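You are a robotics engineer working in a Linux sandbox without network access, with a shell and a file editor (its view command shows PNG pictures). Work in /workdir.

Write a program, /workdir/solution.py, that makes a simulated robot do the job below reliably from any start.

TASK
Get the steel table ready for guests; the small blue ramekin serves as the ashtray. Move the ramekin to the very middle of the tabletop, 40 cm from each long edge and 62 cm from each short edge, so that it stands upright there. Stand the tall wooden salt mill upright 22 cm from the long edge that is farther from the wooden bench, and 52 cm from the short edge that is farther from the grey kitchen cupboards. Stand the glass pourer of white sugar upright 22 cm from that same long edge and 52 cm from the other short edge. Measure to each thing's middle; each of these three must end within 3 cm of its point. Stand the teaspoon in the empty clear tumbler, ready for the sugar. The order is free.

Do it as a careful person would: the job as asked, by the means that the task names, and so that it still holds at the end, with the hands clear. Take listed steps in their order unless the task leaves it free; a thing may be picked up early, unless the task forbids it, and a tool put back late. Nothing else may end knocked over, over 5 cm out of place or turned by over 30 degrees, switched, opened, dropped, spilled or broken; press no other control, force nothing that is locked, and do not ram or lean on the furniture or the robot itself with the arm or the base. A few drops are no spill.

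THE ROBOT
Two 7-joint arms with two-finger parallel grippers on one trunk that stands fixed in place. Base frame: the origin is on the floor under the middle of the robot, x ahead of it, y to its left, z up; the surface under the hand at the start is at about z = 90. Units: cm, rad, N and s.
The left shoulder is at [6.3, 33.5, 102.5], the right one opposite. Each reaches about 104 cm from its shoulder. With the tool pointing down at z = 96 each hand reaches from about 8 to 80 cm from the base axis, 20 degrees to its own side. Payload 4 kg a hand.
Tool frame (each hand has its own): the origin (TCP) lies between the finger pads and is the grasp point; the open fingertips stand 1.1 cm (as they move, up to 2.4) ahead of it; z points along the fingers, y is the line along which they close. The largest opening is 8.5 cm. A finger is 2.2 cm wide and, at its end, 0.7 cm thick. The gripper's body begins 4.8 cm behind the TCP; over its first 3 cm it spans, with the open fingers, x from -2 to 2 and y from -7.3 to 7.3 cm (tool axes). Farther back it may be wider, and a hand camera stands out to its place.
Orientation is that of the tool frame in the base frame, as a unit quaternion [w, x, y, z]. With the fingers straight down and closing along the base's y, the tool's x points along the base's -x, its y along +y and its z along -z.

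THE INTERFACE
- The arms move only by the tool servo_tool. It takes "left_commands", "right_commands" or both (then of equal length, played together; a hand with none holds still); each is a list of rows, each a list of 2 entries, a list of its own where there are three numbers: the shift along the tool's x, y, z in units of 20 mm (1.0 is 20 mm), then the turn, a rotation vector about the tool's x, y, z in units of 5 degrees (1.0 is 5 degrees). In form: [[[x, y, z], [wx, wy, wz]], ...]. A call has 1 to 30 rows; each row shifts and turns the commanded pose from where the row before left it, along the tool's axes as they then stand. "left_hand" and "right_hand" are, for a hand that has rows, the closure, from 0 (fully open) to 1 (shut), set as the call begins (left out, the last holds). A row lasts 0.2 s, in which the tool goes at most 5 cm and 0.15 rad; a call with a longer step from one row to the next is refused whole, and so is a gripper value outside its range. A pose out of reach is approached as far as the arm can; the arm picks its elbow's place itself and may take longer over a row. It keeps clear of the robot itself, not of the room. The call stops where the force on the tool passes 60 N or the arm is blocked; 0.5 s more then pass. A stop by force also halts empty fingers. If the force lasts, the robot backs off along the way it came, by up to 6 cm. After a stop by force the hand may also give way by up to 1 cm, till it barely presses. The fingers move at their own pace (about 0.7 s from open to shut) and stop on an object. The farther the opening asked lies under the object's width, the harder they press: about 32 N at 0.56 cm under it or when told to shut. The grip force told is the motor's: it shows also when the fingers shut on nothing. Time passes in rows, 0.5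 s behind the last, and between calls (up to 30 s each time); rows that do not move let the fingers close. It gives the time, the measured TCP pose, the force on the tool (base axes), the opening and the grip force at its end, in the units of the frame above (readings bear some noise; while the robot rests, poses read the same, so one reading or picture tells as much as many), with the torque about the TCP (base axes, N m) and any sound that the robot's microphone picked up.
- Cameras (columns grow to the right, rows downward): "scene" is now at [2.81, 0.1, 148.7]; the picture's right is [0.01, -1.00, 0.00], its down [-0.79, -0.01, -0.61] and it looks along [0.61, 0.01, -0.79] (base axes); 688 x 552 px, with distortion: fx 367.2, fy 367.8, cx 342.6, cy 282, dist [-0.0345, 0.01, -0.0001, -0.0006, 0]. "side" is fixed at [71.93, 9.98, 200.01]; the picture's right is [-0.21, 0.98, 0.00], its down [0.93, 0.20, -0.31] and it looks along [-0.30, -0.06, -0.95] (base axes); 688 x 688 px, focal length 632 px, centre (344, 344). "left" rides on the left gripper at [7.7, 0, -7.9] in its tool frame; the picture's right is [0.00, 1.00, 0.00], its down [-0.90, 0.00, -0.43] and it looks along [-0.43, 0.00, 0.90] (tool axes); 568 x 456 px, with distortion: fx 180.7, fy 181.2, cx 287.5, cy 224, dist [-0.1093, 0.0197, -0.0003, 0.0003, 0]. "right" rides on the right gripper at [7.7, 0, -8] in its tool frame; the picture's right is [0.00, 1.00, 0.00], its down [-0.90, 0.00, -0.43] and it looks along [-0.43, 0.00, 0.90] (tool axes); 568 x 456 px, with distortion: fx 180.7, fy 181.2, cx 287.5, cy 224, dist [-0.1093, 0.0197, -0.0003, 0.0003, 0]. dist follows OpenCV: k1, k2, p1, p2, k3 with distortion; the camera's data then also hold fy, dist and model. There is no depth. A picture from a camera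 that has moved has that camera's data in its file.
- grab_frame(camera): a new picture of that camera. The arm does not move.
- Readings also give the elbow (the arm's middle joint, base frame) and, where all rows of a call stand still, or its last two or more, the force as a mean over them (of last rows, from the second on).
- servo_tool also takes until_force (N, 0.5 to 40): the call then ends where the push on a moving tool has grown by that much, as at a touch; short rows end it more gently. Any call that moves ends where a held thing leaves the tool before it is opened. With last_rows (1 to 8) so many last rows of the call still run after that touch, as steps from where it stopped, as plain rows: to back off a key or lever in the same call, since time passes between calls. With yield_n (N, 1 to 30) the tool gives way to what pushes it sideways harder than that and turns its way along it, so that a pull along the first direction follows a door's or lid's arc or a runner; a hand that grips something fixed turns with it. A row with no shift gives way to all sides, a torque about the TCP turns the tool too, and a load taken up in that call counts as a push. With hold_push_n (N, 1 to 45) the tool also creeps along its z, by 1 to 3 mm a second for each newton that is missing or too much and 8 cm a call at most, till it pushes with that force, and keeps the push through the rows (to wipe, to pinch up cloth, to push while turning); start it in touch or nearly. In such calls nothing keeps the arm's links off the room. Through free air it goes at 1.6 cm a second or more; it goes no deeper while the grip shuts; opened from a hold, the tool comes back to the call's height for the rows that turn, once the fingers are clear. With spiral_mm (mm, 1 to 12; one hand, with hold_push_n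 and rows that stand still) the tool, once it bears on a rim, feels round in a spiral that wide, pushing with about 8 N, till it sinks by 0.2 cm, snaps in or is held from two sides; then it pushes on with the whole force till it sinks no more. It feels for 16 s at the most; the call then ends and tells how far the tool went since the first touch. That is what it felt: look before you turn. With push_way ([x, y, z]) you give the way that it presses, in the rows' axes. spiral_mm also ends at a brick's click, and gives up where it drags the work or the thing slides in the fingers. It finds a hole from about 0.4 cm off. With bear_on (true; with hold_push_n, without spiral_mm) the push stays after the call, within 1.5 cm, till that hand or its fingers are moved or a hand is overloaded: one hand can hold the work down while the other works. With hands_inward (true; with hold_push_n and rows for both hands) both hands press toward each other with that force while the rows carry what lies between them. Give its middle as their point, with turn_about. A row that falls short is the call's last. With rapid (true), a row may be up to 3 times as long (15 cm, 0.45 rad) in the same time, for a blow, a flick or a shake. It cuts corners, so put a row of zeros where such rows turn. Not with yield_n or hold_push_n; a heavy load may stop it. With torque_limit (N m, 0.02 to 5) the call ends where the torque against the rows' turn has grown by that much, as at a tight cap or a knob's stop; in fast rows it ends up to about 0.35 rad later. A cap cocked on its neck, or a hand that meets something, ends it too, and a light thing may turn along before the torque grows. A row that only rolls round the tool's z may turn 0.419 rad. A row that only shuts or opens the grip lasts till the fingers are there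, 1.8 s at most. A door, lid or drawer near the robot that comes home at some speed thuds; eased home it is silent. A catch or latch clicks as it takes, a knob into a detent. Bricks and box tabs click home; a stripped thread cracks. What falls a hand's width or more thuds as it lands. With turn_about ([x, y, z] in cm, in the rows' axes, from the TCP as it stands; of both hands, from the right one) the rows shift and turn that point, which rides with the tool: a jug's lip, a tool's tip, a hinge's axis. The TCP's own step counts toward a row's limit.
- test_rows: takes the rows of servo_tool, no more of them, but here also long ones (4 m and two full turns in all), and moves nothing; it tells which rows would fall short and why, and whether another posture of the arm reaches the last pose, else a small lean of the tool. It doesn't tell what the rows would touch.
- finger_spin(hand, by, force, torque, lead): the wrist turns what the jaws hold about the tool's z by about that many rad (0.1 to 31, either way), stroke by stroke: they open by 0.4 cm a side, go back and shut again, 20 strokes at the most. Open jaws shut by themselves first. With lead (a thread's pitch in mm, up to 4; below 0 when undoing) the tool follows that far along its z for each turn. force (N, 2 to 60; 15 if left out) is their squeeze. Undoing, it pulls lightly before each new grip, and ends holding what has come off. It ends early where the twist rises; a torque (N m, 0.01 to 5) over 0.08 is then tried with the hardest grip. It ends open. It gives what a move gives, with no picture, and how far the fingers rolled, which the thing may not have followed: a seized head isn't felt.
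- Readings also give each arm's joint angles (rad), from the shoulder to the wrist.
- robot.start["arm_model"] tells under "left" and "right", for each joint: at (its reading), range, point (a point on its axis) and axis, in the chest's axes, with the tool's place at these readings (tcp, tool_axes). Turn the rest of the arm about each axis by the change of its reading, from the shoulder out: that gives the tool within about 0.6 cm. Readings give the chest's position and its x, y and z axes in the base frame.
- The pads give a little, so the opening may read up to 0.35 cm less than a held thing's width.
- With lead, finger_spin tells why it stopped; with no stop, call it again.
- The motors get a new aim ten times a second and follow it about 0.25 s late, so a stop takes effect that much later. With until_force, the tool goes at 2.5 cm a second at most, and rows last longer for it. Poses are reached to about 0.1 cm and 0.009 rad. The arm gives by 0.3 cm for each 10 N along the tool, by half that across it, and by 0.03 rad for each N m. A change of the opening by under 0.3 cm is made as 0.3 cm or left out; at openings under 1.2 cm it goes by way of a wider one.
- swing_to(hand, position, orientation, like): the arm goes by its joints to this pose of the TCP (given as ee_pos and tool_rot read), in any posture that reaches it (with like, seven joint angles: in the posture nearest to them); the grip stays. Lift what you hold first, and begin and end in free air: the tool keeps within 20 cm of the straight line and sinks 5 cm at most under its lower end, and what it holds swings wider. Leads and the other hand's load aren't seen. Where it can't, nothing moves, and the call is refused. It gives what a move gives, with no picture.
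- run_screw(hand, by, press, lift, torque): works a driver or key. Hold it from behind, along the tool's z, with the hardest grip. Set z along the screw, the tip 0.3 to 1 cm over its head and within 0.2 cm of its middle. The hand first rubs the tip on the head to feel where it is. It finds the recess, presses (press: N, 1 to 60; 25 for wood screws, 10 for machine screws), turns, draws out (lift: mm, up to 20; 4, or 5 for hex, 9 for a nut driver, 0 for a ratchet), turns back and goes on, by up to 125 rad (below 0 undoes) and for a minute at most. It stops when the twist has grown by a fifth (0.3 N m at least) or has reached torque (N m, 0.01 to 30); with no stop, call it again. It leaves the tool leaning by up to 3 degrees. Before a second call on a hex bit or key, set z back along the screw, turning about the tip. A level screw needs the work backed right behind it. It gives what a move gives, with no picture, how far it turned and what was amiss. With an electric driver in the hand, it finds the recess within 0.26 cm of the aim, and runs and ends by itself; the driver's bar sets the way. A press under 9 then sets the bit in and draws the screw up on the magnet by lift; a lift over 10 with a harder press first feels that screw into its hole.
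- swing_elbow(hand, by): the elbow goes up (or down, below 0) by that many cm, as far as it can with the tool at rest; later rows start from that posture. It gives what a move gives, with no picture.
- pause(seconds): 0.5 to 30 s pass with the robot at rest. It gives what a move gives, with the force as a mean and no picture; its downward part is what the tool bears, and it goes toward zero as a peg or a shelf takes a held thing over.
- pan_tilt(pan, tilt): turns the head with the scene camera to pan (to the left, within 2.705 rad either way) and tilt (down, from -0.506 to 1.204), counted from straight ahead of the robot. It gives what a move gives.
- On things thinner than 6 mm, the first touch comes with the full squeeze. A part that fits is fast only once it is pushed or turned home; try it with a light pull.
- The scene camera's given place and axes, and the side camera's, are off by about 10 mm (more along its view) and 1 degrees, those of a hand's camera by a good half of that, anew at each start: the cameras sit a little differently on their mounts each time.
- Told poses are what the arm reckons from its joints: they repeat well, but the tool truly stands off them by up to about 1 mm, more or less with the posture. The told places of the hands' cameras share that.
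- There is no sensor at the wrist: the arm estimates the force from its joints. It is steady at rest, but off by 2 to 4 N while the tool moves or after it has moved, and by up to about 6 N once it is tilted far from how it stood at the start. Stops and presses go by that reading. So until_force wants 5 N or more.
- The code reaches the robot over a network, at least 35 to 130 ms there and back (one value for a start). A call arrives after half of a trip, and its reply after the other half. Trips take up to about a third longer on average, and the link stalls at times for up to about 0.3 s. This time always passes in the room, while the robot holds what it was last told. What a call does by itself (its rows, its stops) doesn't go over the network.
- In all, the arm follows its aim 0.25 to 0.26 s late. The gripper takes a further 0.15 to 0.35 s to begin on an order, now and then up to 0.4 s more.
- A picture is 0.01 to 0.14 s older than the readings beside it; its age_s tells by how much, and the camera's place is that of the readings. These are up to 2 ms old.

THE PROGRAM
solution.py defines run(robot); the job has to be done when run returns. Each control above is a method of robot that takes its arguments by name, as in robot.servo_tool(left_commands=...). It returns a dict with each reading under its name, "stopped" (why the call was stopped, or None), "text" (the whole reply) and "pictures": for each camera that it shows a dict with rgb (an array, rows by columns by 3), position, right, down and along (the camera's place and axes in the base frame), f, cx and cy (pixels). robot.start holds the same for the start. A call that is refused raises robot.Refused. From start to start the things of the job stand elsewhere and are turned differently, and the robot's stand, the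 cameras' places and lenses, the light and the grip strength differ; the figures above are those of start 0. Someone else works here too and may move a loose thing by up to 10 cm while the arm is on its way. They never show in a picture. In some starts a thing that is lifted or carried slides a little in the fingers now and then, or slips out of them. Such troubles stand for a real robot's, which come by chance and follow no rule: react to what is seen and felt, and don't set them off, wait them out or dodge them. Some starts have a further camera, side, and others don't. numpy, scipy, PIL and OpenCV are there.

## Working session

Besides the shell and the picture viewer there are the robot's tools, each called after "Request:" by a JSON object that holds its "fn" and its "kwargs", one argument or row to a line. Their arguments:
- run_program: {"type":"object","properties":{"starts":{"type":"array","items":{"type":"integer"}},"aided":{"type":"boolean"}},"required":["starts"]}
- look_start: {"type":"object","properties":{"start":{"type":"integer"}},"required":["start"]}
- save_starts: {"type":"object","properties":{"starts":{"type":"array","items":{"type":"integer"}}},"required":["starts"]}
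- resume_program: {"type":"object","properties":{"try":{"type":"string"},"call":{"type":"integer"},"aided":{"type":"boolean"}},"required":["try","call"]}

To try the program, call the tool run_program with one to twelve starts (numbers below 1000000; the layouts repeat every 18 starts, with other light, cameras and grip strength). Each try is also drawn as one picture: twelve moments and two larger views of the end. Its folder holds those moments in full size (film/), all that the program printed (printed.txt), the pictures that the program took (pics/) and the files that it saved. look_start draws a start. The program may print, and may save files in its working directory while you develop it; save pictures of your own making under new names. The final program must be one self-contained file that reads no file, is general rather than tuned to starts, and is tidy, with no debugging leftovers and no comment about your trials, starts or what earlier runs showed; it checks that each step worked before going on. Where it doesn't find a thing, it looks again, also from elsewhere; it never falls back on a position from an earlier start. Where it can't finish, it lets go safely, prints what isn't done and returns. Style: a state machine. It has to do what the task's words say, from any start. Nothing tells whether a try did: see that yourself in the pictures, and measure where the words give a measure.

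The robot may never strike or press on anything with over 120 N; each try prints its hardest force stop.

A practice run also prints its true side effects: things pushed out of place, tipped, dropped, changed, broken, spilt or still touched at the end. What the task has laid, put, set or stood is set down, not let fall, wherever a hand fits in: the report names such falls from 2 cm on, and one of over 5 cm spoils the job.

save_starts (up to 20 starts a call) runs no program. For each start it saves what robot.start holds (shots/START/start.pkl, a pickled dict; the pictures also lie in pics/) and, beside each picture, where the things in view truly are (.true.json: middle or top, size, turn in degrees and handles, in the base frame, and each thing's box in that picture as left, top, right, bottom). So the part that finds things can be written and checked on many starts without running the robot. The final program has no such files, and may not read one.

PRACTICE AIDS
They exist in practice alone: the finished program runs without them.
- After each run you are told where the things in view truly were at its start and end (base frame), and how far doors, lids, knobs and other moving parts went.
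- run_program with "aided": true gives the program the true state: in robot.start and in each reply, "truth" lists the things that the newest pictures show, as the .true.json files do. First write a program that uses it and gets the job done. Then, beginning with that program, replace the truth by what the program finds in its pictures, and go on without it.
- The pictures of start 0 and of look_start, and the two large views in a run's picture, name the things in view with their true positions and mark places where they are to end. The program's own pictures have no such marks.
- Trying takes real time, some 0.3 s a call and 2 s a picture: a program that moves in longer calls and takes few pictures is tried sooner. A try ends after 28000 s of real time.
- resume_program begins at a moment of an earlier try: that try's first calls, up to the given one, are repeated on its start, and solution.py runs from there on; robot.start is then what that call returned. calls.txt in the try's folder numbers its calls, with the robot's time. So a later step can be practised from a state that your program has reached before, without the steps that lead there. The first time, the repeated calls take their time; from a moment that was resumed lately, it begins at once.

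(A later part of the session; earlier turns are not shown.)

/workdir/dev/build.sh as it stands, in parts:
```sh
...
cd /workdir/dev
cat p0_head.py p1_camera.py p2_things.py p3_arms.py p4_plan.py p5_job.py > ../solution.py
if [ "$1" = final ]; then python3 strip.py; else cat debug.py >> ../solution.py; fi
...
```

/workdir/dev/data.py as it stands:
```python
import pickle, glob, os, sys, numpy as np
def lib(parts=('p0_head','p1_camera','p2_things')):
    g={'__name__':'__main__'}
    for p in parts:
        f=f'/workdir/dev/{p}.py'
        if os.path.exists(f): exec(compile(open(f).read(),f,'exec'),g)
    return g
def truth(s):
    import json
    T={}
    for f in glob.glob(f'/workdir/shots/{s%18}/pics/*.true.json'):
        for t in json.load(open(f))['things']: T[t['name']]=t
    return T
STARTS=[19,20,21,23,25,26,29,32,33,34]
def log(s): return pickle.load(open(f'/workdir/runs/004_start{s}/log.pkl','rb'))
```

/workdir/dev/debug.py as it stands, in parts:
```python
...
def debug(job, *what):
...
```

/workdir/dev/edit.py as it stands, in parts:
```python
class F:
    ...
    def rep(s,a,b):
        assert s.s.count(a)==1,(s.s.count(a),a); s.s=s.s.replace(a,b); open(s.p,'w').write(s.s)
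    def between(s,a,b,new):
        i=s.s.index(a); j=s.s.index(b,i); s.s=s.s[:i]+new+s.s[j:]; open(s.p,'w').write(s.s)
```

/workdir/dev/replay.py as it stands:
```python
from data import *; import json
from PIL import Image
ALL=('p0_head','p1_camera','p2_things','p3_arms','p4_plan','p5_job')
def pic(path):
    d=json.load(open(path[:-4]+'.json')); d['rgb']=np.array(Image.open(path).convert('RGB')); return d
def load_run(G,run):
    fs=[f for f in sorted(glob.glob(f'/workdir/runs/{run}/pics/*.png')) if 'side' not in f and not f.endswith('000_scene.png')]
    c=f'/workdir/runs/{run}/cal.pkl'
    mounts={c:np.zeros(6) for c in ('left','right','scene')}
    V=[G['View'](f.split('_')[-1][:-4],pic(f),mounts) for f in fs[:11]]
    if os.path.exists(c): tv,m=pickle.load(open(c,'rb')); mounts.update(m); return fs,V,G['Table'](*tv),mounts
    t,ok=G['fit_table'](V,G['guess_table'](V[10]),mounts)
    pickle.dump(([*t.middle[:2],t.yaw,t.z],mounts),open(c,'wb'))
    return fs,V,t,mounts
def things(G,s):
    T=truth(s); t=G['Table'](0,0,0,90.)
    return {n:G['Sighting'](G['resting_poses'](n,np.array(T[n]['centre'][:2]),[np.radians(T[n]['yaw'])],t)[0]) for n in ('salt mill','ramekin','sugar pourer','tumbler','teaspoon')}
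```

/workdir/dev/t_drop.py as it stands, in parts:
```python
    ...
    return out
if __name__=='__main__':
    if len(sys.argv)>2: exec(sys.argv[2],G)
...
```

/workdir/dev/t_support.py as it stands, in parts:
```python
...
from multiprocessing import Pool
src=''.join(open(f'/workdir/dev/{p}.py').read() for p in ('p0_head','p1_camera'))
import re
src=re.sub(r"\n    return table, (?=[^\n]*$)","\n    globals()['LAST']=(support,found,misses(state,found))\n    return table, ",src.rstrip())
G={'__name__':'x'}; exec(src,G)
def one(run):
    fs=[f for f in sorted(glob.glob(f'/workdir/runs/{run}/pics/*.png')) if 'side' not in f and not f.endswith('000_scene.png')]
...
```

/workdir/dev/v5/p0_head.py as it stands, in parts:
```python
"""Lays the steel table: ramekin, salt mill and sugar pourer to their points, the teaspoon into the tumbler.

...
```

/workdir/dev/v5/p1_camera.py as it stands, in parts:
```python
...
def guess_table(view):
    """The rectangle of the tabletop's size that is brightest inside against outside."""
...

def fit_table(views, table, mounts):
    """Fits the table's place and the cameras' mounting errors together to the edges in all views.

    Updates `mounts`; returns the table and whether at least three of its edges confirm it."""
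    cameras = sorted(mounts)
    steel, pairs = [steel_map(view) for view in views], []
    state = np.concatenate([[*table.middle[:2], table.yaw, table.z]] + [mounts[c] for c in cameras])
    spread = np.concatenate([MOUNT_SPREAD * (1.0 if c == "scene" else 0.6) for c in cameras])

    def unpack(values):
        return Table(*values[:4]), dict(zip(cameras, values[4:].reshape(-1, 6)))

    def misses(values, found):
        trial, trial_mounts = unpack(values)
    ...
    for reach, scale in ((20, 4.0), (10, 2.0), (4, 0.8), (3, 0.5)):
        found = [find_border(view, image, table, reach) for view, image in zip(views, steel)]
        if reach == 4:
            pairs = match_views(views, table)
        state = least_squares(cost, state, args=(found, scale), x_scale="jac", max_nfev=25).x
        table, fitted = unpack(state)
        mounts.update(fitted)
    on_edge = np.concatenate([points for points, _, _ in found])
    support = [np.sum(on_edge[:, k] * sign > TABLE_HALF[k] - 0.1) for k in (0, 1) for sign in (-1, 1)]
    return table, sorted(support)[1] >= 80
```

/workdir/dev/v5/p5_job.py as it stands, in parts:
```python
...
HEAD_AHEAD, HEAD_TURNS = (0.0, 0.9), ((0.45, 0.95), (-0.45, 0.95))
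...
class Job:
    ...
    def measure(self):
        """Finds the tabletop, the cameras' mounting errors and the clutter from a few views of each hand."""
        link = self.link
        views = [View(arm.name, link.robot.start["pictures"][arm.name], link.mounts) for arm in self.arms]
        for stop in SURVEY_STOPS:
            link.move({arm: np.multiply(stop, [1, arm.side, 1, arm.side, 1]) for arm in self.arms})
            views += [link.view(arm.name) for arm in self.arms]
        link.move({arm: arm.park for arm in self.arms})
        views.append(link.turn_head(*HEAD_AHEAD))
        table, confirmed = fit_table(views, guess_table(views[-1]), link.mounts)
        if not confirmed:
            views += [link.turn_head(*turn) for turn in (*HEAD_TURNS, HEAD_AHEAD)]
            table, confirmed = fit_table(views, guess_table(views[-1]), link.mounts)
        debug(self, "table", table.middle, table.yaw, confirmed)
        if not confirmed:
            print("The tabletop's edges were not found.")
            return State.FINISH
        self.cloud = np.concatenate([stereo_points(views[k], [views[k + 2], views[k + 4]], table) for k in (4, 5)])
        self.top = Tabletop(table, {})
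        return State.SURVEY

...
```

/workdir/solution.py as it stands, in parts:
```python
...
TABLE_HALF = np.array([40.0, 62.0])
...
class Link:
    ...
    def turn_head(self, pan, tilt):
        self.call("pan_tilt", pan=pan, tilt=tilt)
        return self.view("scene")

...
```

```bash
cd /workdir/dev
cat > t_wrong.py <<'EOF'
from replay import *
import re
from multiprocessing import Pool
src=''.join(open(f'/workdir/dev/{p}.py').read() for p in ('p0_head','p1_camera'))
src=re.sub(r"\n    return table, (?=[^\n]*$)","\n    globals()['LAST']=support\n    return table, ",src.rstrip())
G={'__name__':'x'}; exec(src,G)
def one(a):
    run,d=a
    fs=[f for f in sorted(glob.glob(f'/workdir/runs/{run}/pics/*.png')) if 'side' not in f and not f.endswith('000_scene.png')]
    tr=np.array(truth(int(run.split('start')[1])%18)['steel table']['top'])
    mounts={c:np.zeros(6) for c in ('left','right','scene')}
    V=[G['View'](f.split('_')[-1][:-4],pic(f),mounts) for f in fs[:11]]
    t,ok=G['fit_table'](V,G['Table'](*(tr[:2]+d),0,90.),mounts)
    return run,d,bool(ok),np.round(t.middle-tr,1),[int(x) for x in G['LAST']]
jobs=[(r,d) for r in ('025_start133','024_start122','029_start146','029_start149','029_start150','029_start155') for d in ((0,9),(0,-9),(0,13),(0,-13),(7,0),(10,0),(14,0),(-8,0),(-12,0))]
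with Pool(2) as p:
    for r in p.imap(one,jobs):
        if np.abs(r[3]).max()>0.8 or not r[2]: print(*r,flush=True)
EOF
OMP_NUM_THREADS=1 timeout 570 python3 t_wrong.py
```

```text
025_start133 (0, 9) False [ 0.  10.9 -0.2] [288, 459, 19, 16]
025_start133 (0, -9) False [ 0.  -7.2 -0.2] [340, 476, 1, 17]
025_start133 (0, 13) False [-0.  13.8 -0.2] [344, 471, 0, 36]
025_start133 (0, -13) False [  0.1 -14.1  -0.2] [306, 450, 2, 23]
025_start133 (10, 0) True [ 8. -0.  0.] [4, 156, 145, 296]
025_start133 (14, 0) True [12.2  0.   0. ] [6, 158, 147, 286]
025_start133 (-12, 0) False [-8.3  0.   0. ] [0, 59, 112, 257]
024_start122 (0, -9) False [ 0.1 -5.4 -0.2] [427, 461, 3, 17]
024_start122 (0, 13) False [ 0.1 11.3 -0.3] [424, 460, 0, 34]
024_start122 (0, -13) False [  0.1 -16.2  -0.2] [379, 414, 4, 22]
024_start122 (10, 0) True [ 5.  -0.1 -0. ] [4, 152, 221, 264]
024_start122 (14, 0) True [ 9.4 -0.2 -0. ] [24, 150, 194, 223]
024_start122 (-12, 0) False [-9.4 -0.1 -0. ] [33, 21, 197, 214]
029_start146 (0, -9) False [ 0.1 -0.1 -0.1] [500, 489, 68, 59]
029_start146 (0, 13) False [ 0.1 11.5 -0.1] [496, 464, 0, 25]
029_start146 (0, -13) False [  0.1 -12.5  -0.1] [463, 437, 5, 30]
029_start146 (14, 0) True [6.5 0.1 0.1] [0, 131, 234, 278]
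029_start149 (0, 13) False [ 0.3 10.9 -0.1] [504, 465, 0, 24]
029_start149 (0, -13) False [  0.2 -16.3  -0.1] [461, 420, 1, 26]
029_start149 (10, 0) True [6.9 0.3 0. ] [7, 115, 277, 233]
029_start149 (14, 0) True [6.9 0.3 0. ] [7, 115, 277, 235]
029_start150 (0, 13) False [ 0.2 14.6 -0.2] [405, 442, 0, 28]
029_start150 (0, -13) False [  0.1 -12.6  -0.2] [390, 415, 2, 19]
029_start150 (10, 0) False [8.1 0.1 0. ] [44, 20, 233, 286]
029_start150 (14, 0) True [9.9 0.  0. ] [31, 139, 231, 245]
029_start150 (-12, 0) False [-7.9  0.1  0. ] [24, 53, 211, 248]
029_start155 (0, 9) False [ 0.   3.7 -0.1] [365, 507, 20, 16]
029_start155 (0, -9) False [ 0.  -8.3 -0.1] [342, 478, 4, 9]
029_start155 (0, 13) False [ 0.  14.2 -0.1] [352, 470, 0, 39]
029_start155 (0, -13) False [  0.  -14.4  -0.1] [312, 445, 6, 25]
029_start155 (10, 0) True [8.5 0.2 0. ] [6, 132, 188, 307]
029_start155 (14, 0) True [12.7  0.1  0.1] [16, 145, 188, 285]
029_start155 (-12, 0) False [-8.3  0.2  0. ] [1, 55, 160, 265]
```

```bash
cd /workdir/dev; python3 - <<'EOF'
from edit import F
f=F('p1_camera.py')
f.rep('''def fit_table(views, table, mounts):
    """Fits the table's place and the cameras' mounting errors together to the edges in all views.

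    Updates `mounts`; returns the table and whether at least three of its edges confirm it."""
    cameras = sorted(mounts)
''','''def fit_table(views, overview, mounts):
    """Fits the table's place and the cameras' mounting errors together to the edges in all views.

    Starts from what the overview shows and sets `mounts`. Returns the table, or None unless both long edges and a
    short one confirm it."""
    cameras = sorted(mounts)
    mounts.update({camera: np.zeros(6) for camera in cameras})
    table = guess_table(overview)
''')
f.rep('''    support = [np.sum(on_edge[:, k] * sign > TABLE_HALF[k] - 0.1) for k in (0, 1) for sign in (-1, 1)]
    return table, sorted(support)[1] >= 80''','''    near, far, right, left = (np.sum(on_edge[:, k] * sign > TABLE_HALF[k] - 0.1) for k in (0, 1) for sign in (-1, 1))
    return table if min(near, far, max(right, left)) >= 120 else None''')
f=F('p5_job.py')
f.between('''        table, confirmed = fit_table(views, guess_table(views[-1]), link.mounts)
        if not confirmed:
            views +=''','''            print("The tabletop's edges''','''        table = fit_table(views, views[-1], link.mounts)
        if table is None:
            views += [link.turn_head(*turn) for turn in (*HEAD_TURNS, HEAD_AHEAD)]
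            table = next(filter(None, (fit_table(views, view, link.mounts) for view in reversed(views))), None)
        debug(self, "table", table and table.middle)
        if table is None:
''')
f=F('replay.py')
f.rep("t,ok=G['fit_table'](V,G['guess_table'](V[10]),mounts)","t=G['fit_table'](V,V[10],mounts)")
EOF
./build.sh final; sed -n '/def measure/,/def survey/p' ../solution.py
cat > t_fit.py <<'EOF'
from replay import *
from multiprocessing import Pool
G=lib(('p0_head','p1_camera'))
def one(a):
    run,k=a
    fs=[f for f in sorted(glob.glob(f'/workdir/runs/{run}/pics/*.png')) if 'side' not in f and not f.endswith('000_scene.png')]
    tr=np.array(truth(int(run.split('start')[1])%18)['steel table']['top'])
    mounts={c:np.zeros(6) for c in ('left','right','scene')}
    V=[G['View'](f.split('_')[-1][:-4],pic(f),mounts) for f in fs[:14 if run=='025_start133' else 11]]
    g=G['guess_table'](V[k]); t=G['fit_table'](V,V[k],mounts)
    return run,k,np.round(g.middle-tr)[:2],t and np.round(t.middle-tr,1)
if sys.argv[1]=='views': jobs=[(r,k) for r in ('025_start133','029_start149') for k in range(14 if '133' in r else 11)]
else: jobs=[(os.path.basename(d),10) for p in sys.argv[1:] for d in sorted(glob.glob(f'/workdir/runs/{p}*'))]
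with Pool(2) as p:
    out=list(p.imap(one,jobs))
if sys.argv[1]=='views':
    for r in out: print(*r)
else: print(len(out),'fits; none:',[r[0] for r in out if r[3] is None],'max err',np.abs([r[3] for r in out if r[3] is not None]).max(0),'max guess err',np.abs([r[2] for r in out]).max(0))
EOF
export OMP_NUM_THREADS=1; timeout 250 python3 t_fit.py views; timeout 320 python3 t_fit.py 017 018 023 024 025 029
```

```text
long lines: [] lines 1672
    def measure(self):
        """Finds the tabletop, the cameras' mounting errors and the clutter from a few views of each hand."""
        link = self.link
        views = [View(arm.name, link.robot.start["pictures"][arm.name], link.mounts) for arm in self.arms]
        for stop in SURVEY_STOPS:
            link.move({arm: np.multiply(stop, [1, arm.side, 1, arm.side, 1]) for arm in self.arms})
            views += [link.view(arm.name) for arm in self.arms]
        link.move({arm: arm.park for arm in self.arms})
        views.append(link.turn_head(*HEAD_AHEAD))
        table = fit_table(views, views[-1], link.mounts)
        if table is None:
            views += [link.turn_head(*turn) for turn in (*HEAD_TURNS, HEAD_AHEAD)]
            table = next(filter(None, (fit_table(views, view, link.mounts) for view in reversed(views))), None)
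        if table is None:
            print("The tabletop's edges were not found.")
            return State.FINISH
        self.cloud = np.concatenate([stereo_points(views[k], [views[k + 2], views[k + 4]], table) for k in (4, 5)])
        self.top = Tabletop(table, {})
        return State.SURVEY

    def survey(self):
025_start133 0 [1. 1.] [ 0.   0.3 -0.2]
025_start133 1 [ 0. -1.] [ 0.   0.3 -0.2]
025_start133 2 [1. 2.] [ 0.   0.3 -0.2]
025_start133 3 [1. 7.] [ 0.   0.3 -0.2]
025_start133 4 [-1.  1.] [ 0.   0.3 -0.2]
025_start133 5 [0. 1.] [ 0.   0.3 -0.2]
025_start133 6 [-1.  0.] [ 0.   0.3 -0.2]
025_start133 7 [0. 0.] [ 0.   0.3 -0.2]
025_start133 8 [0. 1.] [ 0.   0.3 -0.2]
025_start133 9 [ 1. -1.] [ 0.   0.3 -0.2]
025_start133 10 [-3.  4.] [ 0.   0.3 -0.2]
025_start133 11 [-5.  2.] [ 0.   0.3 -0.2]
025_start133 12 [-1.  5.] [ 0.   0.3 -0.2]
025_start133 13 [-3.  4.] [ 0.   0.3 -0.2]
029_start149 0 [-1. -1.] [ 0.3  0.3 -0.1]
029_start149 1 [-1.  0.] [ 0.3  0.3 -0.1]
029_start149 2 [1. 1.] [ 0.3  0.3 -0.1]
029_start149 3 [1. 1.] [ 0.3  0.3 -0.1]
029_start149 4 [1. 3.] [ 0.3  0.3 -0. ]
029_start149 5 [1. 0.] [ 0.3  0.3 -0. ]
029_start149 6 [1. 3.] [ 0.3  0.3 -0. ]
029_start149 7 [1. 0.] [ 0.3  0.3 -0. ]
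029_start149 8 [1. 3.] [ 0.3  0.3 -0. ]
029_start149 9 [1. 0.] [ 0.3  0.3 -0. ]
029_start149 10 [0. 0.] [ 0.3  0.3 -0.1]
```

```bash
cd /workdir/dev; cp ../solution.py final_v6.py; mkdir -p v6; cp p[0-5]_*.py v6/; (OMP_NUM_THREADS=1 nohup python3 t_fit.py 017 018 023 024 025 029 > /tmp/fit.txt 2>&1 &)
```

```text
(no output)
```

Request:
{"fn": "run_program", "kwargs": {
  "starts": [156,157,158,159,160,161,162,163,164,165,166,167]
}}

```text
start 156: the program ran to its end; ended at 363 s after 192 calls; force stops 0; side effects: none; picture: runs/030_start156/film.png
truly, at the start (base frame, cm): ramekin middle [37.2, 30.6, 92.3], turned -165.0 degrees; steel table top [70.0, 0.0, 90.0], turned -90.0 degrees; salt mill middle [43.8, -4.2, 99.0], turned 102.0 degrees; sugar pourer middle [48.7, 20.9, 96.7], turned -92.0 degrees; teaspoon middle [35.6, 8.8, 90.7], turned 166.0 degrees; tumbler middle [46.9, -41.9, 94.6], turned 167.0 degrees; basil sprig middle [61.2, 36.3, 99.7], turned -111.0 degrees; basil sprig middle [57.0, 42.6, 98.9], turned -85.0 degrees; basil sprig middle [60.3, 45.4, 99.9], turned -103.0 degrees; basil sprig middle [67.7, 39.4, 98.6], turned -92.0 degrees
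truly, at the end (base frame, cm): ramekin middle [70.7, 0.5, 92.3], turned -172.0 degrees; steel table top [70.0, 0.0, 90.0], turned -90.0 degrees; salt mill middle [52.3, 10.2, 99.0], turned 101.0 degrees; sugar pourer middle [52.4, -9.9, 96.7], turned -62.0 degrees; teaspoon middle [47.5, -43.0, 96.7], turned 118.0 degrees; tumbler middle [46.9, -41.9, 94.6], turned 167.0 degrees; basil sprig middle [60.3, 45.4, 99.9], turned -103.0 degrees; basil sprig middle [57.0, 42.6, 98.9], turned -85.0 degrees
truly, parts that move: kitchen scale tare button slides from 0 (shut) to 2 (open) mm: -0 at the start, -0 to -0 on the way, -0 at the end
The table is ready.

start 157: the program ran to its end; ended at 263 s after 180 calls; force stops 0; side effects: none; picture: runs/030_start157/film.png
truly, at the start (base frame, cm): ramekin middle [39.8, 18.1, 92.3], turned -142.0 degrees; steel table top [70.0, 5.0, 90.0], turned -90.0 degrees; salt mill middle [37.2, -24.2, 99.0], turned 6.0 degrees; sugar pourer middle [33.1, 34.5, 96.7], turned -172.0 degrees; teaspoon middle [37.1, 1.9, 90.7], turned 47.0 degrees; tumbler middle [47.6, -48.0, 94.6], turned 36.0 degrees; basil sprig middle [61.2, 41.3, 99.7], turned -111.0 degrees; basil sprig middle [57.0, 47.6, 98.9], turned -85.0 degrees
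truly, at the end (base frame, cm): ramekin middle [70.2, 5.6, 92.3], turned -135.0 degrees; steel table top [70.0, 5.0, 90.0], turned -90.0 degrees; salt mill middle [52.1, 15.1, 99.0], turned 6.0 degrees; sugar pourer middle [52.0, -5.2, 96.7], turned -171.0 degrees; teaspoon middle [48.5, -46.9, 96.7], turned -138.0 degrees; tumbler middle [47.6, -47.8, 94.6], turned 38.0 degrees; basil sprig middle [57.0, 47.6, 98.9], turned -85.0 degrees; basil sprig middle [60.3, 50.4, 99.9], turned -103.0 degrees
truly, parts that move: kitchen scale tare button slides from 0 (shut) to 2 (open) mm: -0 at the start, -0 to -0 on the way, -0 at the end
The table is ready.

start 158: the program ran to its end; ended at 269 s after 175 calls; force stops 0; side effects: none; picture: runs/030_start158/film.png
truly, at the start (base frame, cm): ramekin middle [36.3, 25.9, 92.3], turned 140.0 degrees; steel table top [70.0, 0.0, 90.0], turned -90.0 degrees; salt mill middle [51.9, -9.3, 99.0], turned 29.0 degrees; sugar pourer middle [53.0, 22.0, 96.7], turned -105.0 degrees; teaspoon middle [37.2, 8.3, 90.7], turned -142.0 degrees; tumbler middle [52.5, -48.8, 94.6], turned -93.0 degrees; basil sprig middle [61.2, 36.3, 99.7], turned -111.0 degrees; basil sprig middle [57.0, 42.6, 98.9], turned -85.0 degrees; basil sprig middle [60.3, 45.4, 99.9], turned -103.0 degrees; basil sprig middle [67.7, 39.4, 98.6], turned -92.0 degrees
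truly, at the end (base frame, cm): ramekin middle [70.4, 0.3, 92.3], turned 147.0 degrees; steel table top [70.0, 0.0, 90.0], turned -90.0 degrees; salt mill middle [52.1, 10.0, 99.0], turned 29.0 degrees; sugar pourer middle [52.1, -10.0, 96.7], turned -107.0 degrees; teaspoon middle [53.4, -47.9, 96.7], turned -138.0 degrees; tumbler middle [52.5, -48.8, 94.6], turned -93.0 degrees; basil sprig middle [60.3, 45.4, 99.9], turned -103.0 degrees; basil sprig middle [57.0, 42.6, 98.9], turned -85.0 degrees
truly, parts that move: kitchen scale tare button slides from 0 (shut) to 2 (open) mm: -0 at the start, -0 to -0 on the way, -0 at the end
The table is ready.

start 159: the program ran to its end; ended at 336 s after 195 calls; force stops 0; side effects: none; picture: runs/030_start159/film.png
truly, at the start (base frame, cm): ramekin middle [40.5, 31.6, 92.3], turned -50.0 degrees; steel table top [75.0, -5.0, 90.0], turned -90.0 degrees; salt mill middle [43.8, -38.1, 99.0], turned 22.0 degrees; sugar pourer middle [55.6, 16.0, 96.7], turned 29.0 degrees; teaspoon middle [44.7, 10.4, 90.7], turned 82.0 degrees; tumbler middle [55.9, -37.7, 94.6], turned 47.0 degrees; basil sprig middle [66.2, 31.3, 99.7], turned -111.0 degrees; basil sprig middle [62.0, 37.6, 98.9], turned -85.0 degrees
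truly, at the end (base frame, cm): ramekin middle [75.4, -4.7, 92.3], turned -74.0 degrees; steel table top [75.0, -5.0, 90.0], turned -90.0 degrees; salt mill middle [57.0, 4.9, 99.0], turned 22.0 degrees; sugar pourer middle [57.0, -15.3, 96.7], turned 29.0 degrees; teaspoon middle [55.9, -39.0, 96.7], turned 86.0 degrees; tumbler middle [55.9, -37.7, 94.6], turned 47.0 degrees
truly, parts that move: kitchen scale tare button slides from 0 (shut) to 2 (open) mm: -0 at the start, -0 to -0 on the way, -0 at the end
The table is ready.

start 160: the program ran to its end; ended at 293 s after 174 calls; force stops 0; side effects: none; picture: runs/030_start160/film.png
truly, at the start (base frame, cm): ramekin middle [54.3, 10.6, 92.3], turned 179.0 degrees; steel table top [70.0, 0.0, 90.0], turned -90.0 degrees; salt mill middle [35.5, -33.9, 99.0], turned 177.0 degrees; sugar pourer middle [40.0, 37.3, 96.7], turned -24.0 degrees; teaspoon middle [45.1, -1.2, 90.7], turned 166.0 degrees; tumbler middle [45.8, -32.4, 94.6], turned -156.0 degrees; basil sprig middle [61.2, 36.3, 99.7], turned -111.0 degrees; basil sprig middle [57.0, 42.6, 98.9], turned -85.0 degrees; dough ball middle [74.3, -31.3, 91.8]; dough ball middle [75.0, -18.0, 91.7]
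truly, at the end (base frame, cm): ramekin middle [70.6, 0.4, 92.3], turned -174.0 degrees; steel table top [70.0, 0.0, 90.0], turned -90.0 degrees; salt mill middle [52.2, 9.9, 99.0], turned 177.0 degrees; sugar pourer middle [52.4, -10.1, 96.7], turned -24.0 degrees; teaspoon middle [46.9, -33.4, 96.7], turned 131.0 degrees; tumbler middle [46.0, -32.4, 94.6], turned -154.0 degrees; basil sprig middle [60.3, 45.4, 99.9], turned -103.0 degrees; basil sprig middle [57.0, 42.6, 98.9], turned -85.0 degrees
truly, parts that move: kitchen scale tare button slides from 0 (shut) to 2 (open) mm: -0 at the start, -0 to -0 on the way, -0 at the end
The table is ready.

start 161: the program ran to its end; ended at 348 s after 207 calls; force stops 0; side effects: none; picture: runs/030_start161/film.png
truly, at the start (base frame, cm): ramekin middle [42.6, 27.3, 92.3], turned 112.0 degrees; steel table top [75.0, 0.0, 90.0], turned -90.0 degrees; salt mill middle [57.9, -11.3, 99.0], turned -9.0 degrees; sugar pourer middle [59.7, 19.1, 96.7], turned -156.0 degrees; teaspoon middle [44.6, 12.9, 90.7], turned -54.0 degrees; tumbler middle [60.4, -49.3, 94.6], turned -2.0 degrees; basil sprig middle [66.2, 36.3, 99.7], turned -111.0 degrees; basil sprig middle [62.0, 42.6, 98.9], turned -85.0 degrees
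truly, at the end (base frame, cm): ramekin middle [75.4, 0.7, 92.3], turned 124.0 degrees; steel table top [75.0, 0.0, 90.0], turned -90.0 degrees; salt mill middle [57.1, 10.4, 99.0], turned -9.0 degrees; sugar pourer middle [57.2, -9.9, 96.7], turned -155.0 degrees; teaspoon middle [61.4, -48.4, 96.7], turned -121.0 degrees; tumbler middle [60.4, -49.3, 94.6], turned -2.0 degrees
truly, parts that move: kitchen scale tare button slides from 0 (shut) to 2 (open) mm: -0 at the start, -0 to -0 on the way, -0 at the end
The table is ready.

start 162: the program ran to its end; ended at 283 s after 183 calls; force stops 0; side effects: none; picture: runs/030_start162/film.png
truly, at the start (base frame, cm): ramekin middle [52.1, 0.4, 92.3], turned -163.0 degrees; steel table top [70.0, 0.0, 90.0], turned -90.0 degrees; salt mill middle [54.5, -23.0, 99.0], turned -91.0 degrees; sugar pourer middle [38.0, 43.1, 96.7], turned -113.0 degrees; teaspoon middle [39.3, 6.2, 90.7], turned -51.0 degrees; tumbler middle [33.9, -33.3, 94.6], turned 171.0 degrees; basil sprig middle [61.2, 36.3, 99.7], turned -111.0 degrees; basil sprig middle [57.0, 42.6, 98.9], turned -85.0 degrees; basil sprig middle [60.3, 45.4, 99.9], turned -103.0 degrees
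truly, at the end (base frame, cm): ramekin middle [70.3, 0.6, 92.3], turned -156.0 degrees; steel table top [70.0, 0.0, 90.0], turned -90.0 degrees; salt mill middle [52.3, 10.3, 99.0], turned -91.0 degrees; sugar pourer middle [52.2, -9.7, 96.7], turned -112.0 degrees; teaspoon middle [34.9, -32.2, 96.8], turned -106.0 degrees; tumbler middle [34.0, -33.3, 94.6], turned 170.0 degrees; basil sprig middle [60.3, 45.4, 99.9], turned -103.0 degrees; basil sprig middle [57.0, 42.6, 98.9], turned -85.0 degrees
truly, parts that move: kitchen scale tare button slides from 0 (shut) to 2 (open) mm: -0 at the start, -0 to -0 on the way, -0 at the end
The table is ready.

start 163: the program ran to its end; ended at 314 s after 207 calls; force stops 0; side effects: none; picture: runs/030_start163/film.png
truly, at the start (base frame, cm): ramekin middle [47.9, 13.3, 92.3], turned 89.0 degrees; steel table top [65.0, 5.0, 90.0], turned -90.0 degrees; salt mill middle [46.3, -9.6, 99.0], turned -44.0 degrees; sugar pourer middle [45.5, 25.0, 96.7], turned 80.0 degrees; teaspoon middle [32.6, 9.7, 90.7], turned 161.0 degrees; tumbler middle [47.9, -30.3, 94.6], turned 23.0 degrees; basil sprig middle [56.2, 41.3, 99.7], turned -111.0 degrees; basil sprig middle [52.0, 47.6, 98.9], turned -85.0 degrees; dough ball middle [70.0, -13.0, 91.7]
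truly, at the end (base frame, cm): ramekin middle [65.3, 4.9, 92.3], turned 84.0 degrees; steel table top [65.0, 5.0, 90.0], turned -90.0 degrees; salt mill middle [47.1, 15.2, 99.0], turned -43.0 degrees; sugar pourer middle [46.9, -4.6, 96.7], turned 96.0 degrees; teaspoon middle [48.6, -31.4, 96.7], turned 130.0 degrees; tumbler middle [47.9, -30.3, 94.6], turned 23.0 degrees; basil sprig middle [55.3, 50.4, 99.9], turned -103.0 degrees; basil sprig middle [52.0, 47.6, 98.9], turned -85.0 degrees; basil sprig middle [56.2, 41.3, 99.7], turned -111.0 degrees; basil sprig middle [62.3, 49.3, 99.5], turned -92.0 degrees
truly, parts that move: kitchen scale tare button slides from 0 (shut) to 2 (open) mm: -0 at the start, -0 to -0 on the way, -0 at the end
The table is ready.

start 164: the program ran to its end; ended at 264 s after 170 calls; force stops 0; side effects: none; picture: runs/030_start164/film.png
truly, at the start (base frame, cm): ramekin middle [58.6, 5.8, 92.3], turned -49.0 degrees; steel table top [75.0, 0.0, 90.0], turned -90.0 degrees; salt mill middle [58.6, -14.0, 99.0], turned -2.0 degrees; sugar pourer middle [51.3, 36.8, 96.7], turned 175.0 degrees; teaspoon middle [39.8, 7.1, 90.7], turned 112.0 degrees; tumbler middle [51.5, -52.7, 94.6], turned -80.0 degrees; basil sprig middle [66.2, 36.3, 99.7], turned -111.0 degrees
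truly, at the end (base frame, cm): ramekin middle [75.6, 0.7, 92.3], turned -43.0 degrees; steel table top [75.0, 0.0, 90.0], turned -90.0 degrees; salt mill middle [57.3, 10.0, 99.0], turned -2.0 degrees; sugar pourer middle [57.2, -9.7, 96.7], turned 175.0 degrees; teaspoon middle [51.7, -54.0, 96.7], turned 103.0 degrees; tumbler middle [51.5, -52.7, 94.6], turned -80.0 degrees
truly, parts that move: kitchen scale tare button slides from 0 (shut) to 2 (open) mm: -0 at the start, -0 to -0 on the way, -0 at the end
The table is ready.

start 165: the program ran to its end; ended at 333 s after 213 calls; force stops 0; side effects: none; picture: runs/030_start165/film.png
truly, at the start (base frame, cm): ramekin middle [58.4, 6.6, 92.3], turned -50.0 degrees; steel table top [75.0, -5.0, 90.0], turned -90.0 degrees; salt mill middle [59.2, -13.8, 99.0], turned -144.0 degrees; sugar pourer middle [40.1, 19.1, 96.7], turned 151.0 degrees; teaspoon middle [59.5, -5.5, 90.7], turned 169.0 degrees; tumbler middle [43.9, -56.1, 94.6], turned 66.0 degrees; basil sprig middle [66.2, 31.3, 99.7], turned -111.0 degrees; basil sprig middle [62.0, 37.6, 98.9], turned -85.0 degrees
truly, at the end (base frame, cm): ramekin middle [75.9, -4.3, 92.3], turned -19.0 degrees; steel table top [75.0, -5.0, 90.0], turned -90.0 degrees; salt mill middle [57.0, 5.4, 99.0], turned -141.0 degrees; sugar pourer middle [57.1, -14.6, 96.7], turned 151.0 degrees; teaspoon middle [44.9, -55.2, 96.8], turned -156.0 degrees; tumbler middle [43.9, -56.0, 94.6], turned 66.0 degrees
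truly, parts that move: kitchen scale tare button slides from 0 (shut) to 2 (open) mm: -0 at the start, -0 to -0 on the way, -0 at the end
The table is ready.

start 166: the program ran to its end; ended at 225 s after 165 calls; force stops 0; side effects: none; picture: runs/030_start166/film.png
truly, at the start (base frame, cm): ramekin middle [48.8, 21.7, 92.3], turned -112.0 degrees; steel table top [70.0, 5.0, 90.0], turned -90.0 degrees; salt mill middle [57.7, -3.0, 99.0], turned -38.0 degrees; sugar pourer middle [38.5, 36.7, 96.7], turned -75.0 degrees; teaspoon middle [41.0, 1.2, 90.7], turned -66.0 degrees; tumbler middle [55.7, -40.4, 94.6], turned 117.0 degrees; basil sprig middle [61.2, 41.3, 99.7], turned -111.0 degrees; basil sprig middle [57.0, 47.6, 98.9], turned -85.0 degrees
truly, at the end (base frame, cm): ramekin middle [70.4, 5.6, 92.3], turned -107.0 degrees; steel table top [70.0, 5.0, 90.0], turned -90.0 degrees; salt mill middle [51.8, 15.0, 99.0], turned -38.0 degrees; sugar pourer middle [52.0, -4.9, 96.7], turned -74.0 degrees; teaspoon middle [55.7, -39.0, 96.7], turned -104.0 degrees; tumbler middle [55.6, -40.3, 94.6], turned 118.0 degrees; basil sprig middle [57.0, 47.6, 98.9], turned -85.0 degrees; basil sprig middle [60.3, 50.4, 99.9], turned -103.0 degrees
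truly, parts that move: kitchen scale tare button slides from 0 (shut) to 2 (open) mm: -0 at the start, -0 to -0 on the way, -0 at the end
The table is ready.

start 167: the program ran to its end; ended at 318 s after 190 calls; force stops 0; side effects: none; picture: runs/030_start167/film.png
truly, at the start (base frame, cm): ramekin middle [44.7, 42.7, 92.3], turned 16.0 degrees; steel table top [75.0, 5.0, 90.0], turned -90.0 degrees; salt mill middle [42.6, -25.8, 99.0], turned -152.0 degrees; sugar pourer middle [59.3, 25.4, 96.7], turned 155.0 degrees; teaspoon middle [44.7, -11.7, 90.7], turned -51.0 degrees; tumbler middle [61.7, -15.5, 94.6], turned 93.0 degrees; basil sprig middle [66.2, 41.3, 99.7], turned -111.0 degrees; basil sprig middle [62.0, 47.6, 98.9], turned -85.0 degrees
truly, at the end (base frame, cm): ramekin middle [75.5, 5.2, 92.3], turned 8.0 degrees; steel table top [75.0, 5.0, 90.0], turned -90.0 degrees; salt mill middle [57.1, 15.0, 99.0], turned -152.0 degrees; sugar pourer middle [57.0, -5.1, 96.7], turned 79.0 degrees; teaspoon middle [61.5, -14.2, 96.8], turned -93.0 degrees; tumbler middle [61.7, -15.5, 94.6], turned 93.0 degrees; basil sprig middle [62.0, 47.6, 98.9], turned -85.0 degrees
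truly, parts that move: kitchen scale tare button slides from 0 (shut) to 2 (open) mm: -0 at the start, -0 to -0 on the way, -0 at the end
The table is ready.
```

```bash
cd /workdir/dev; cat /tmp/fit.txt; python3 t_events.py 030; cmp ../solution.py ../runs/030_start167/solution.py && echo same-as-tested; grep -nE "debug|open\(|pickle|truth|start [0-9]|trial[s ]+run|TODO|import " ../solution.py; python3 -m pyflakes ../solution.py 2>&1 | head; grep -n "print(" ../solution.py; grep -n "#" ../solution.py | grep -v -- "-----" | cut -c1-150
```

```text
72 fits; none: [] max err [0.4 0.6 0.2] max guess err [5. 5.]
030_start156 p12 r15 m8 S20 | slips {}
030_start157 S21 r13 m14 p14 | slips {}
030_start158 S19 r14 m8 p16 | slips {}
030_start159 p12 r18 m14 S19!(8,z22) | slips {}
030_start160 r10 m17 S18 p17 | slips {}
030_start161 S25 r4R r16 m10 p18 | slips {}
030_start162 S20!(7,z22) r8 m12 p18 | slips {}
030_start163 S19 r8 m8R m6 p15 | slips {}
030_start164 S23 r11 m10 p18 | slips {}
030_start165 r13 m7R S17 m8 p14 | slips {}
030_start166 S17 r11 m8 p15 | slips {}
030_start167 p12 r17 S14 m15 | slips {}
same-as-tested
8:import contextlib
9:import itertools
10:import math
11:from dataclasses import dataclass, field, replace
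12:from enum import Enum, auto
14:import cv2
15:import numpy as np
16:from scipy import ndimage
17:from scipy.optimize import least_squares
18:from scipy.spatial.transform import Rotation
python3.13: No module named pyflakes
1361:                print("A call was refused:", refusal)
1465:            print("The tabletop's edges were not found.")
1641:        print("The", self.plan.name, "slipped out of the fingers.")
1667:        print("Not done: " + ", ".join(undone) if undone else "The table is ready.")
22:GOALS = {RAMEKIN: (0.0, 0.0), MILL: (22 - 40.0, 62 - 52.0), POURER: (22 - 40.0, 52 - 62.0)}  # from the table's middle
336:SPOON_BOWL = (4.8, 2.25, 1.4)  # its middle along the spoon, half its length, half its width
337:SPOON_ARCH = ((-7, -4, 1.5, 2.6, 7), (0.5, 0.4, -0.55, -0.35, -0.3))  # along it, and how far under its middle
338:STRIKING_PARTS = {SPOON: SPOON_BOWL[0], POURER: 5.6, MILL: 0.0}  # bowl, cap and wooden body, from the middle on
425:        self.foliage = np.minimum(5 * cv2.GaussianBlur(leaf, (0, 0), 8), 1)  # also covers the small leaves between
428:        self.wood *= cv2.resize(np.where(over_table, 1, 0.45).astype(np.float32), red.shape[::-1])  # the floor is wood
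511:    if name == TUMBLER:  # seen edge on, its rim is like any straight line
670:FREE_STEP, CARRY_STEP = 3.2, 1.8  # cm in a servo row
831:HOVER, LAST_LOOK = 9.0, 5.5  # from the grasp, back along the fingers
835:GRIP_POINTS = {MILL: (14.2, 0.0), POURER: (10.6, 0.0), RAMEKIN: (4.5, 4.15)}  # height, and how far off its axis
836:LYING_GRIP_POINTS = {MILL: (2.5, -0.5, 5.5, -3.5), POURER: (2.0, -0.5, 4.0), SPOON: (1.7, 4.6)}  # up from the middle
1183:                (40, 32, 126, 0.0, 0.56))  # for the left hand; the right one mirrors it
1184:LOOKOUTS = ((-28, 14), (-28, -14), (-28, 42), (-28, -42), (-6, -42), (-6, -14), (-6, 14), (-6, 42))  # on the table
1368:    # -- helpers
1449:    # -- states
```

View /workdir/runs/030_start165/film.png

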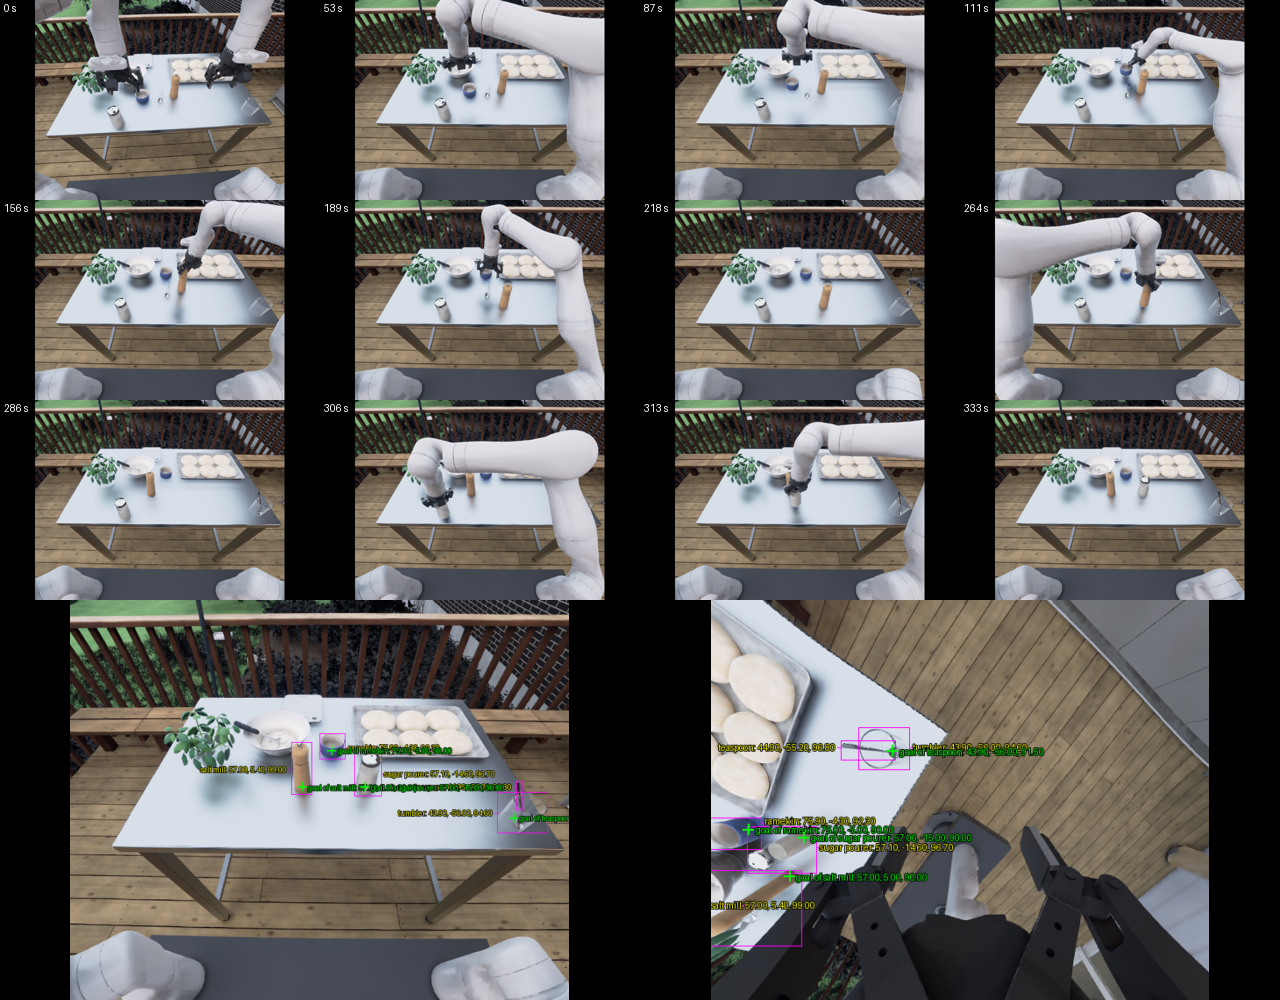

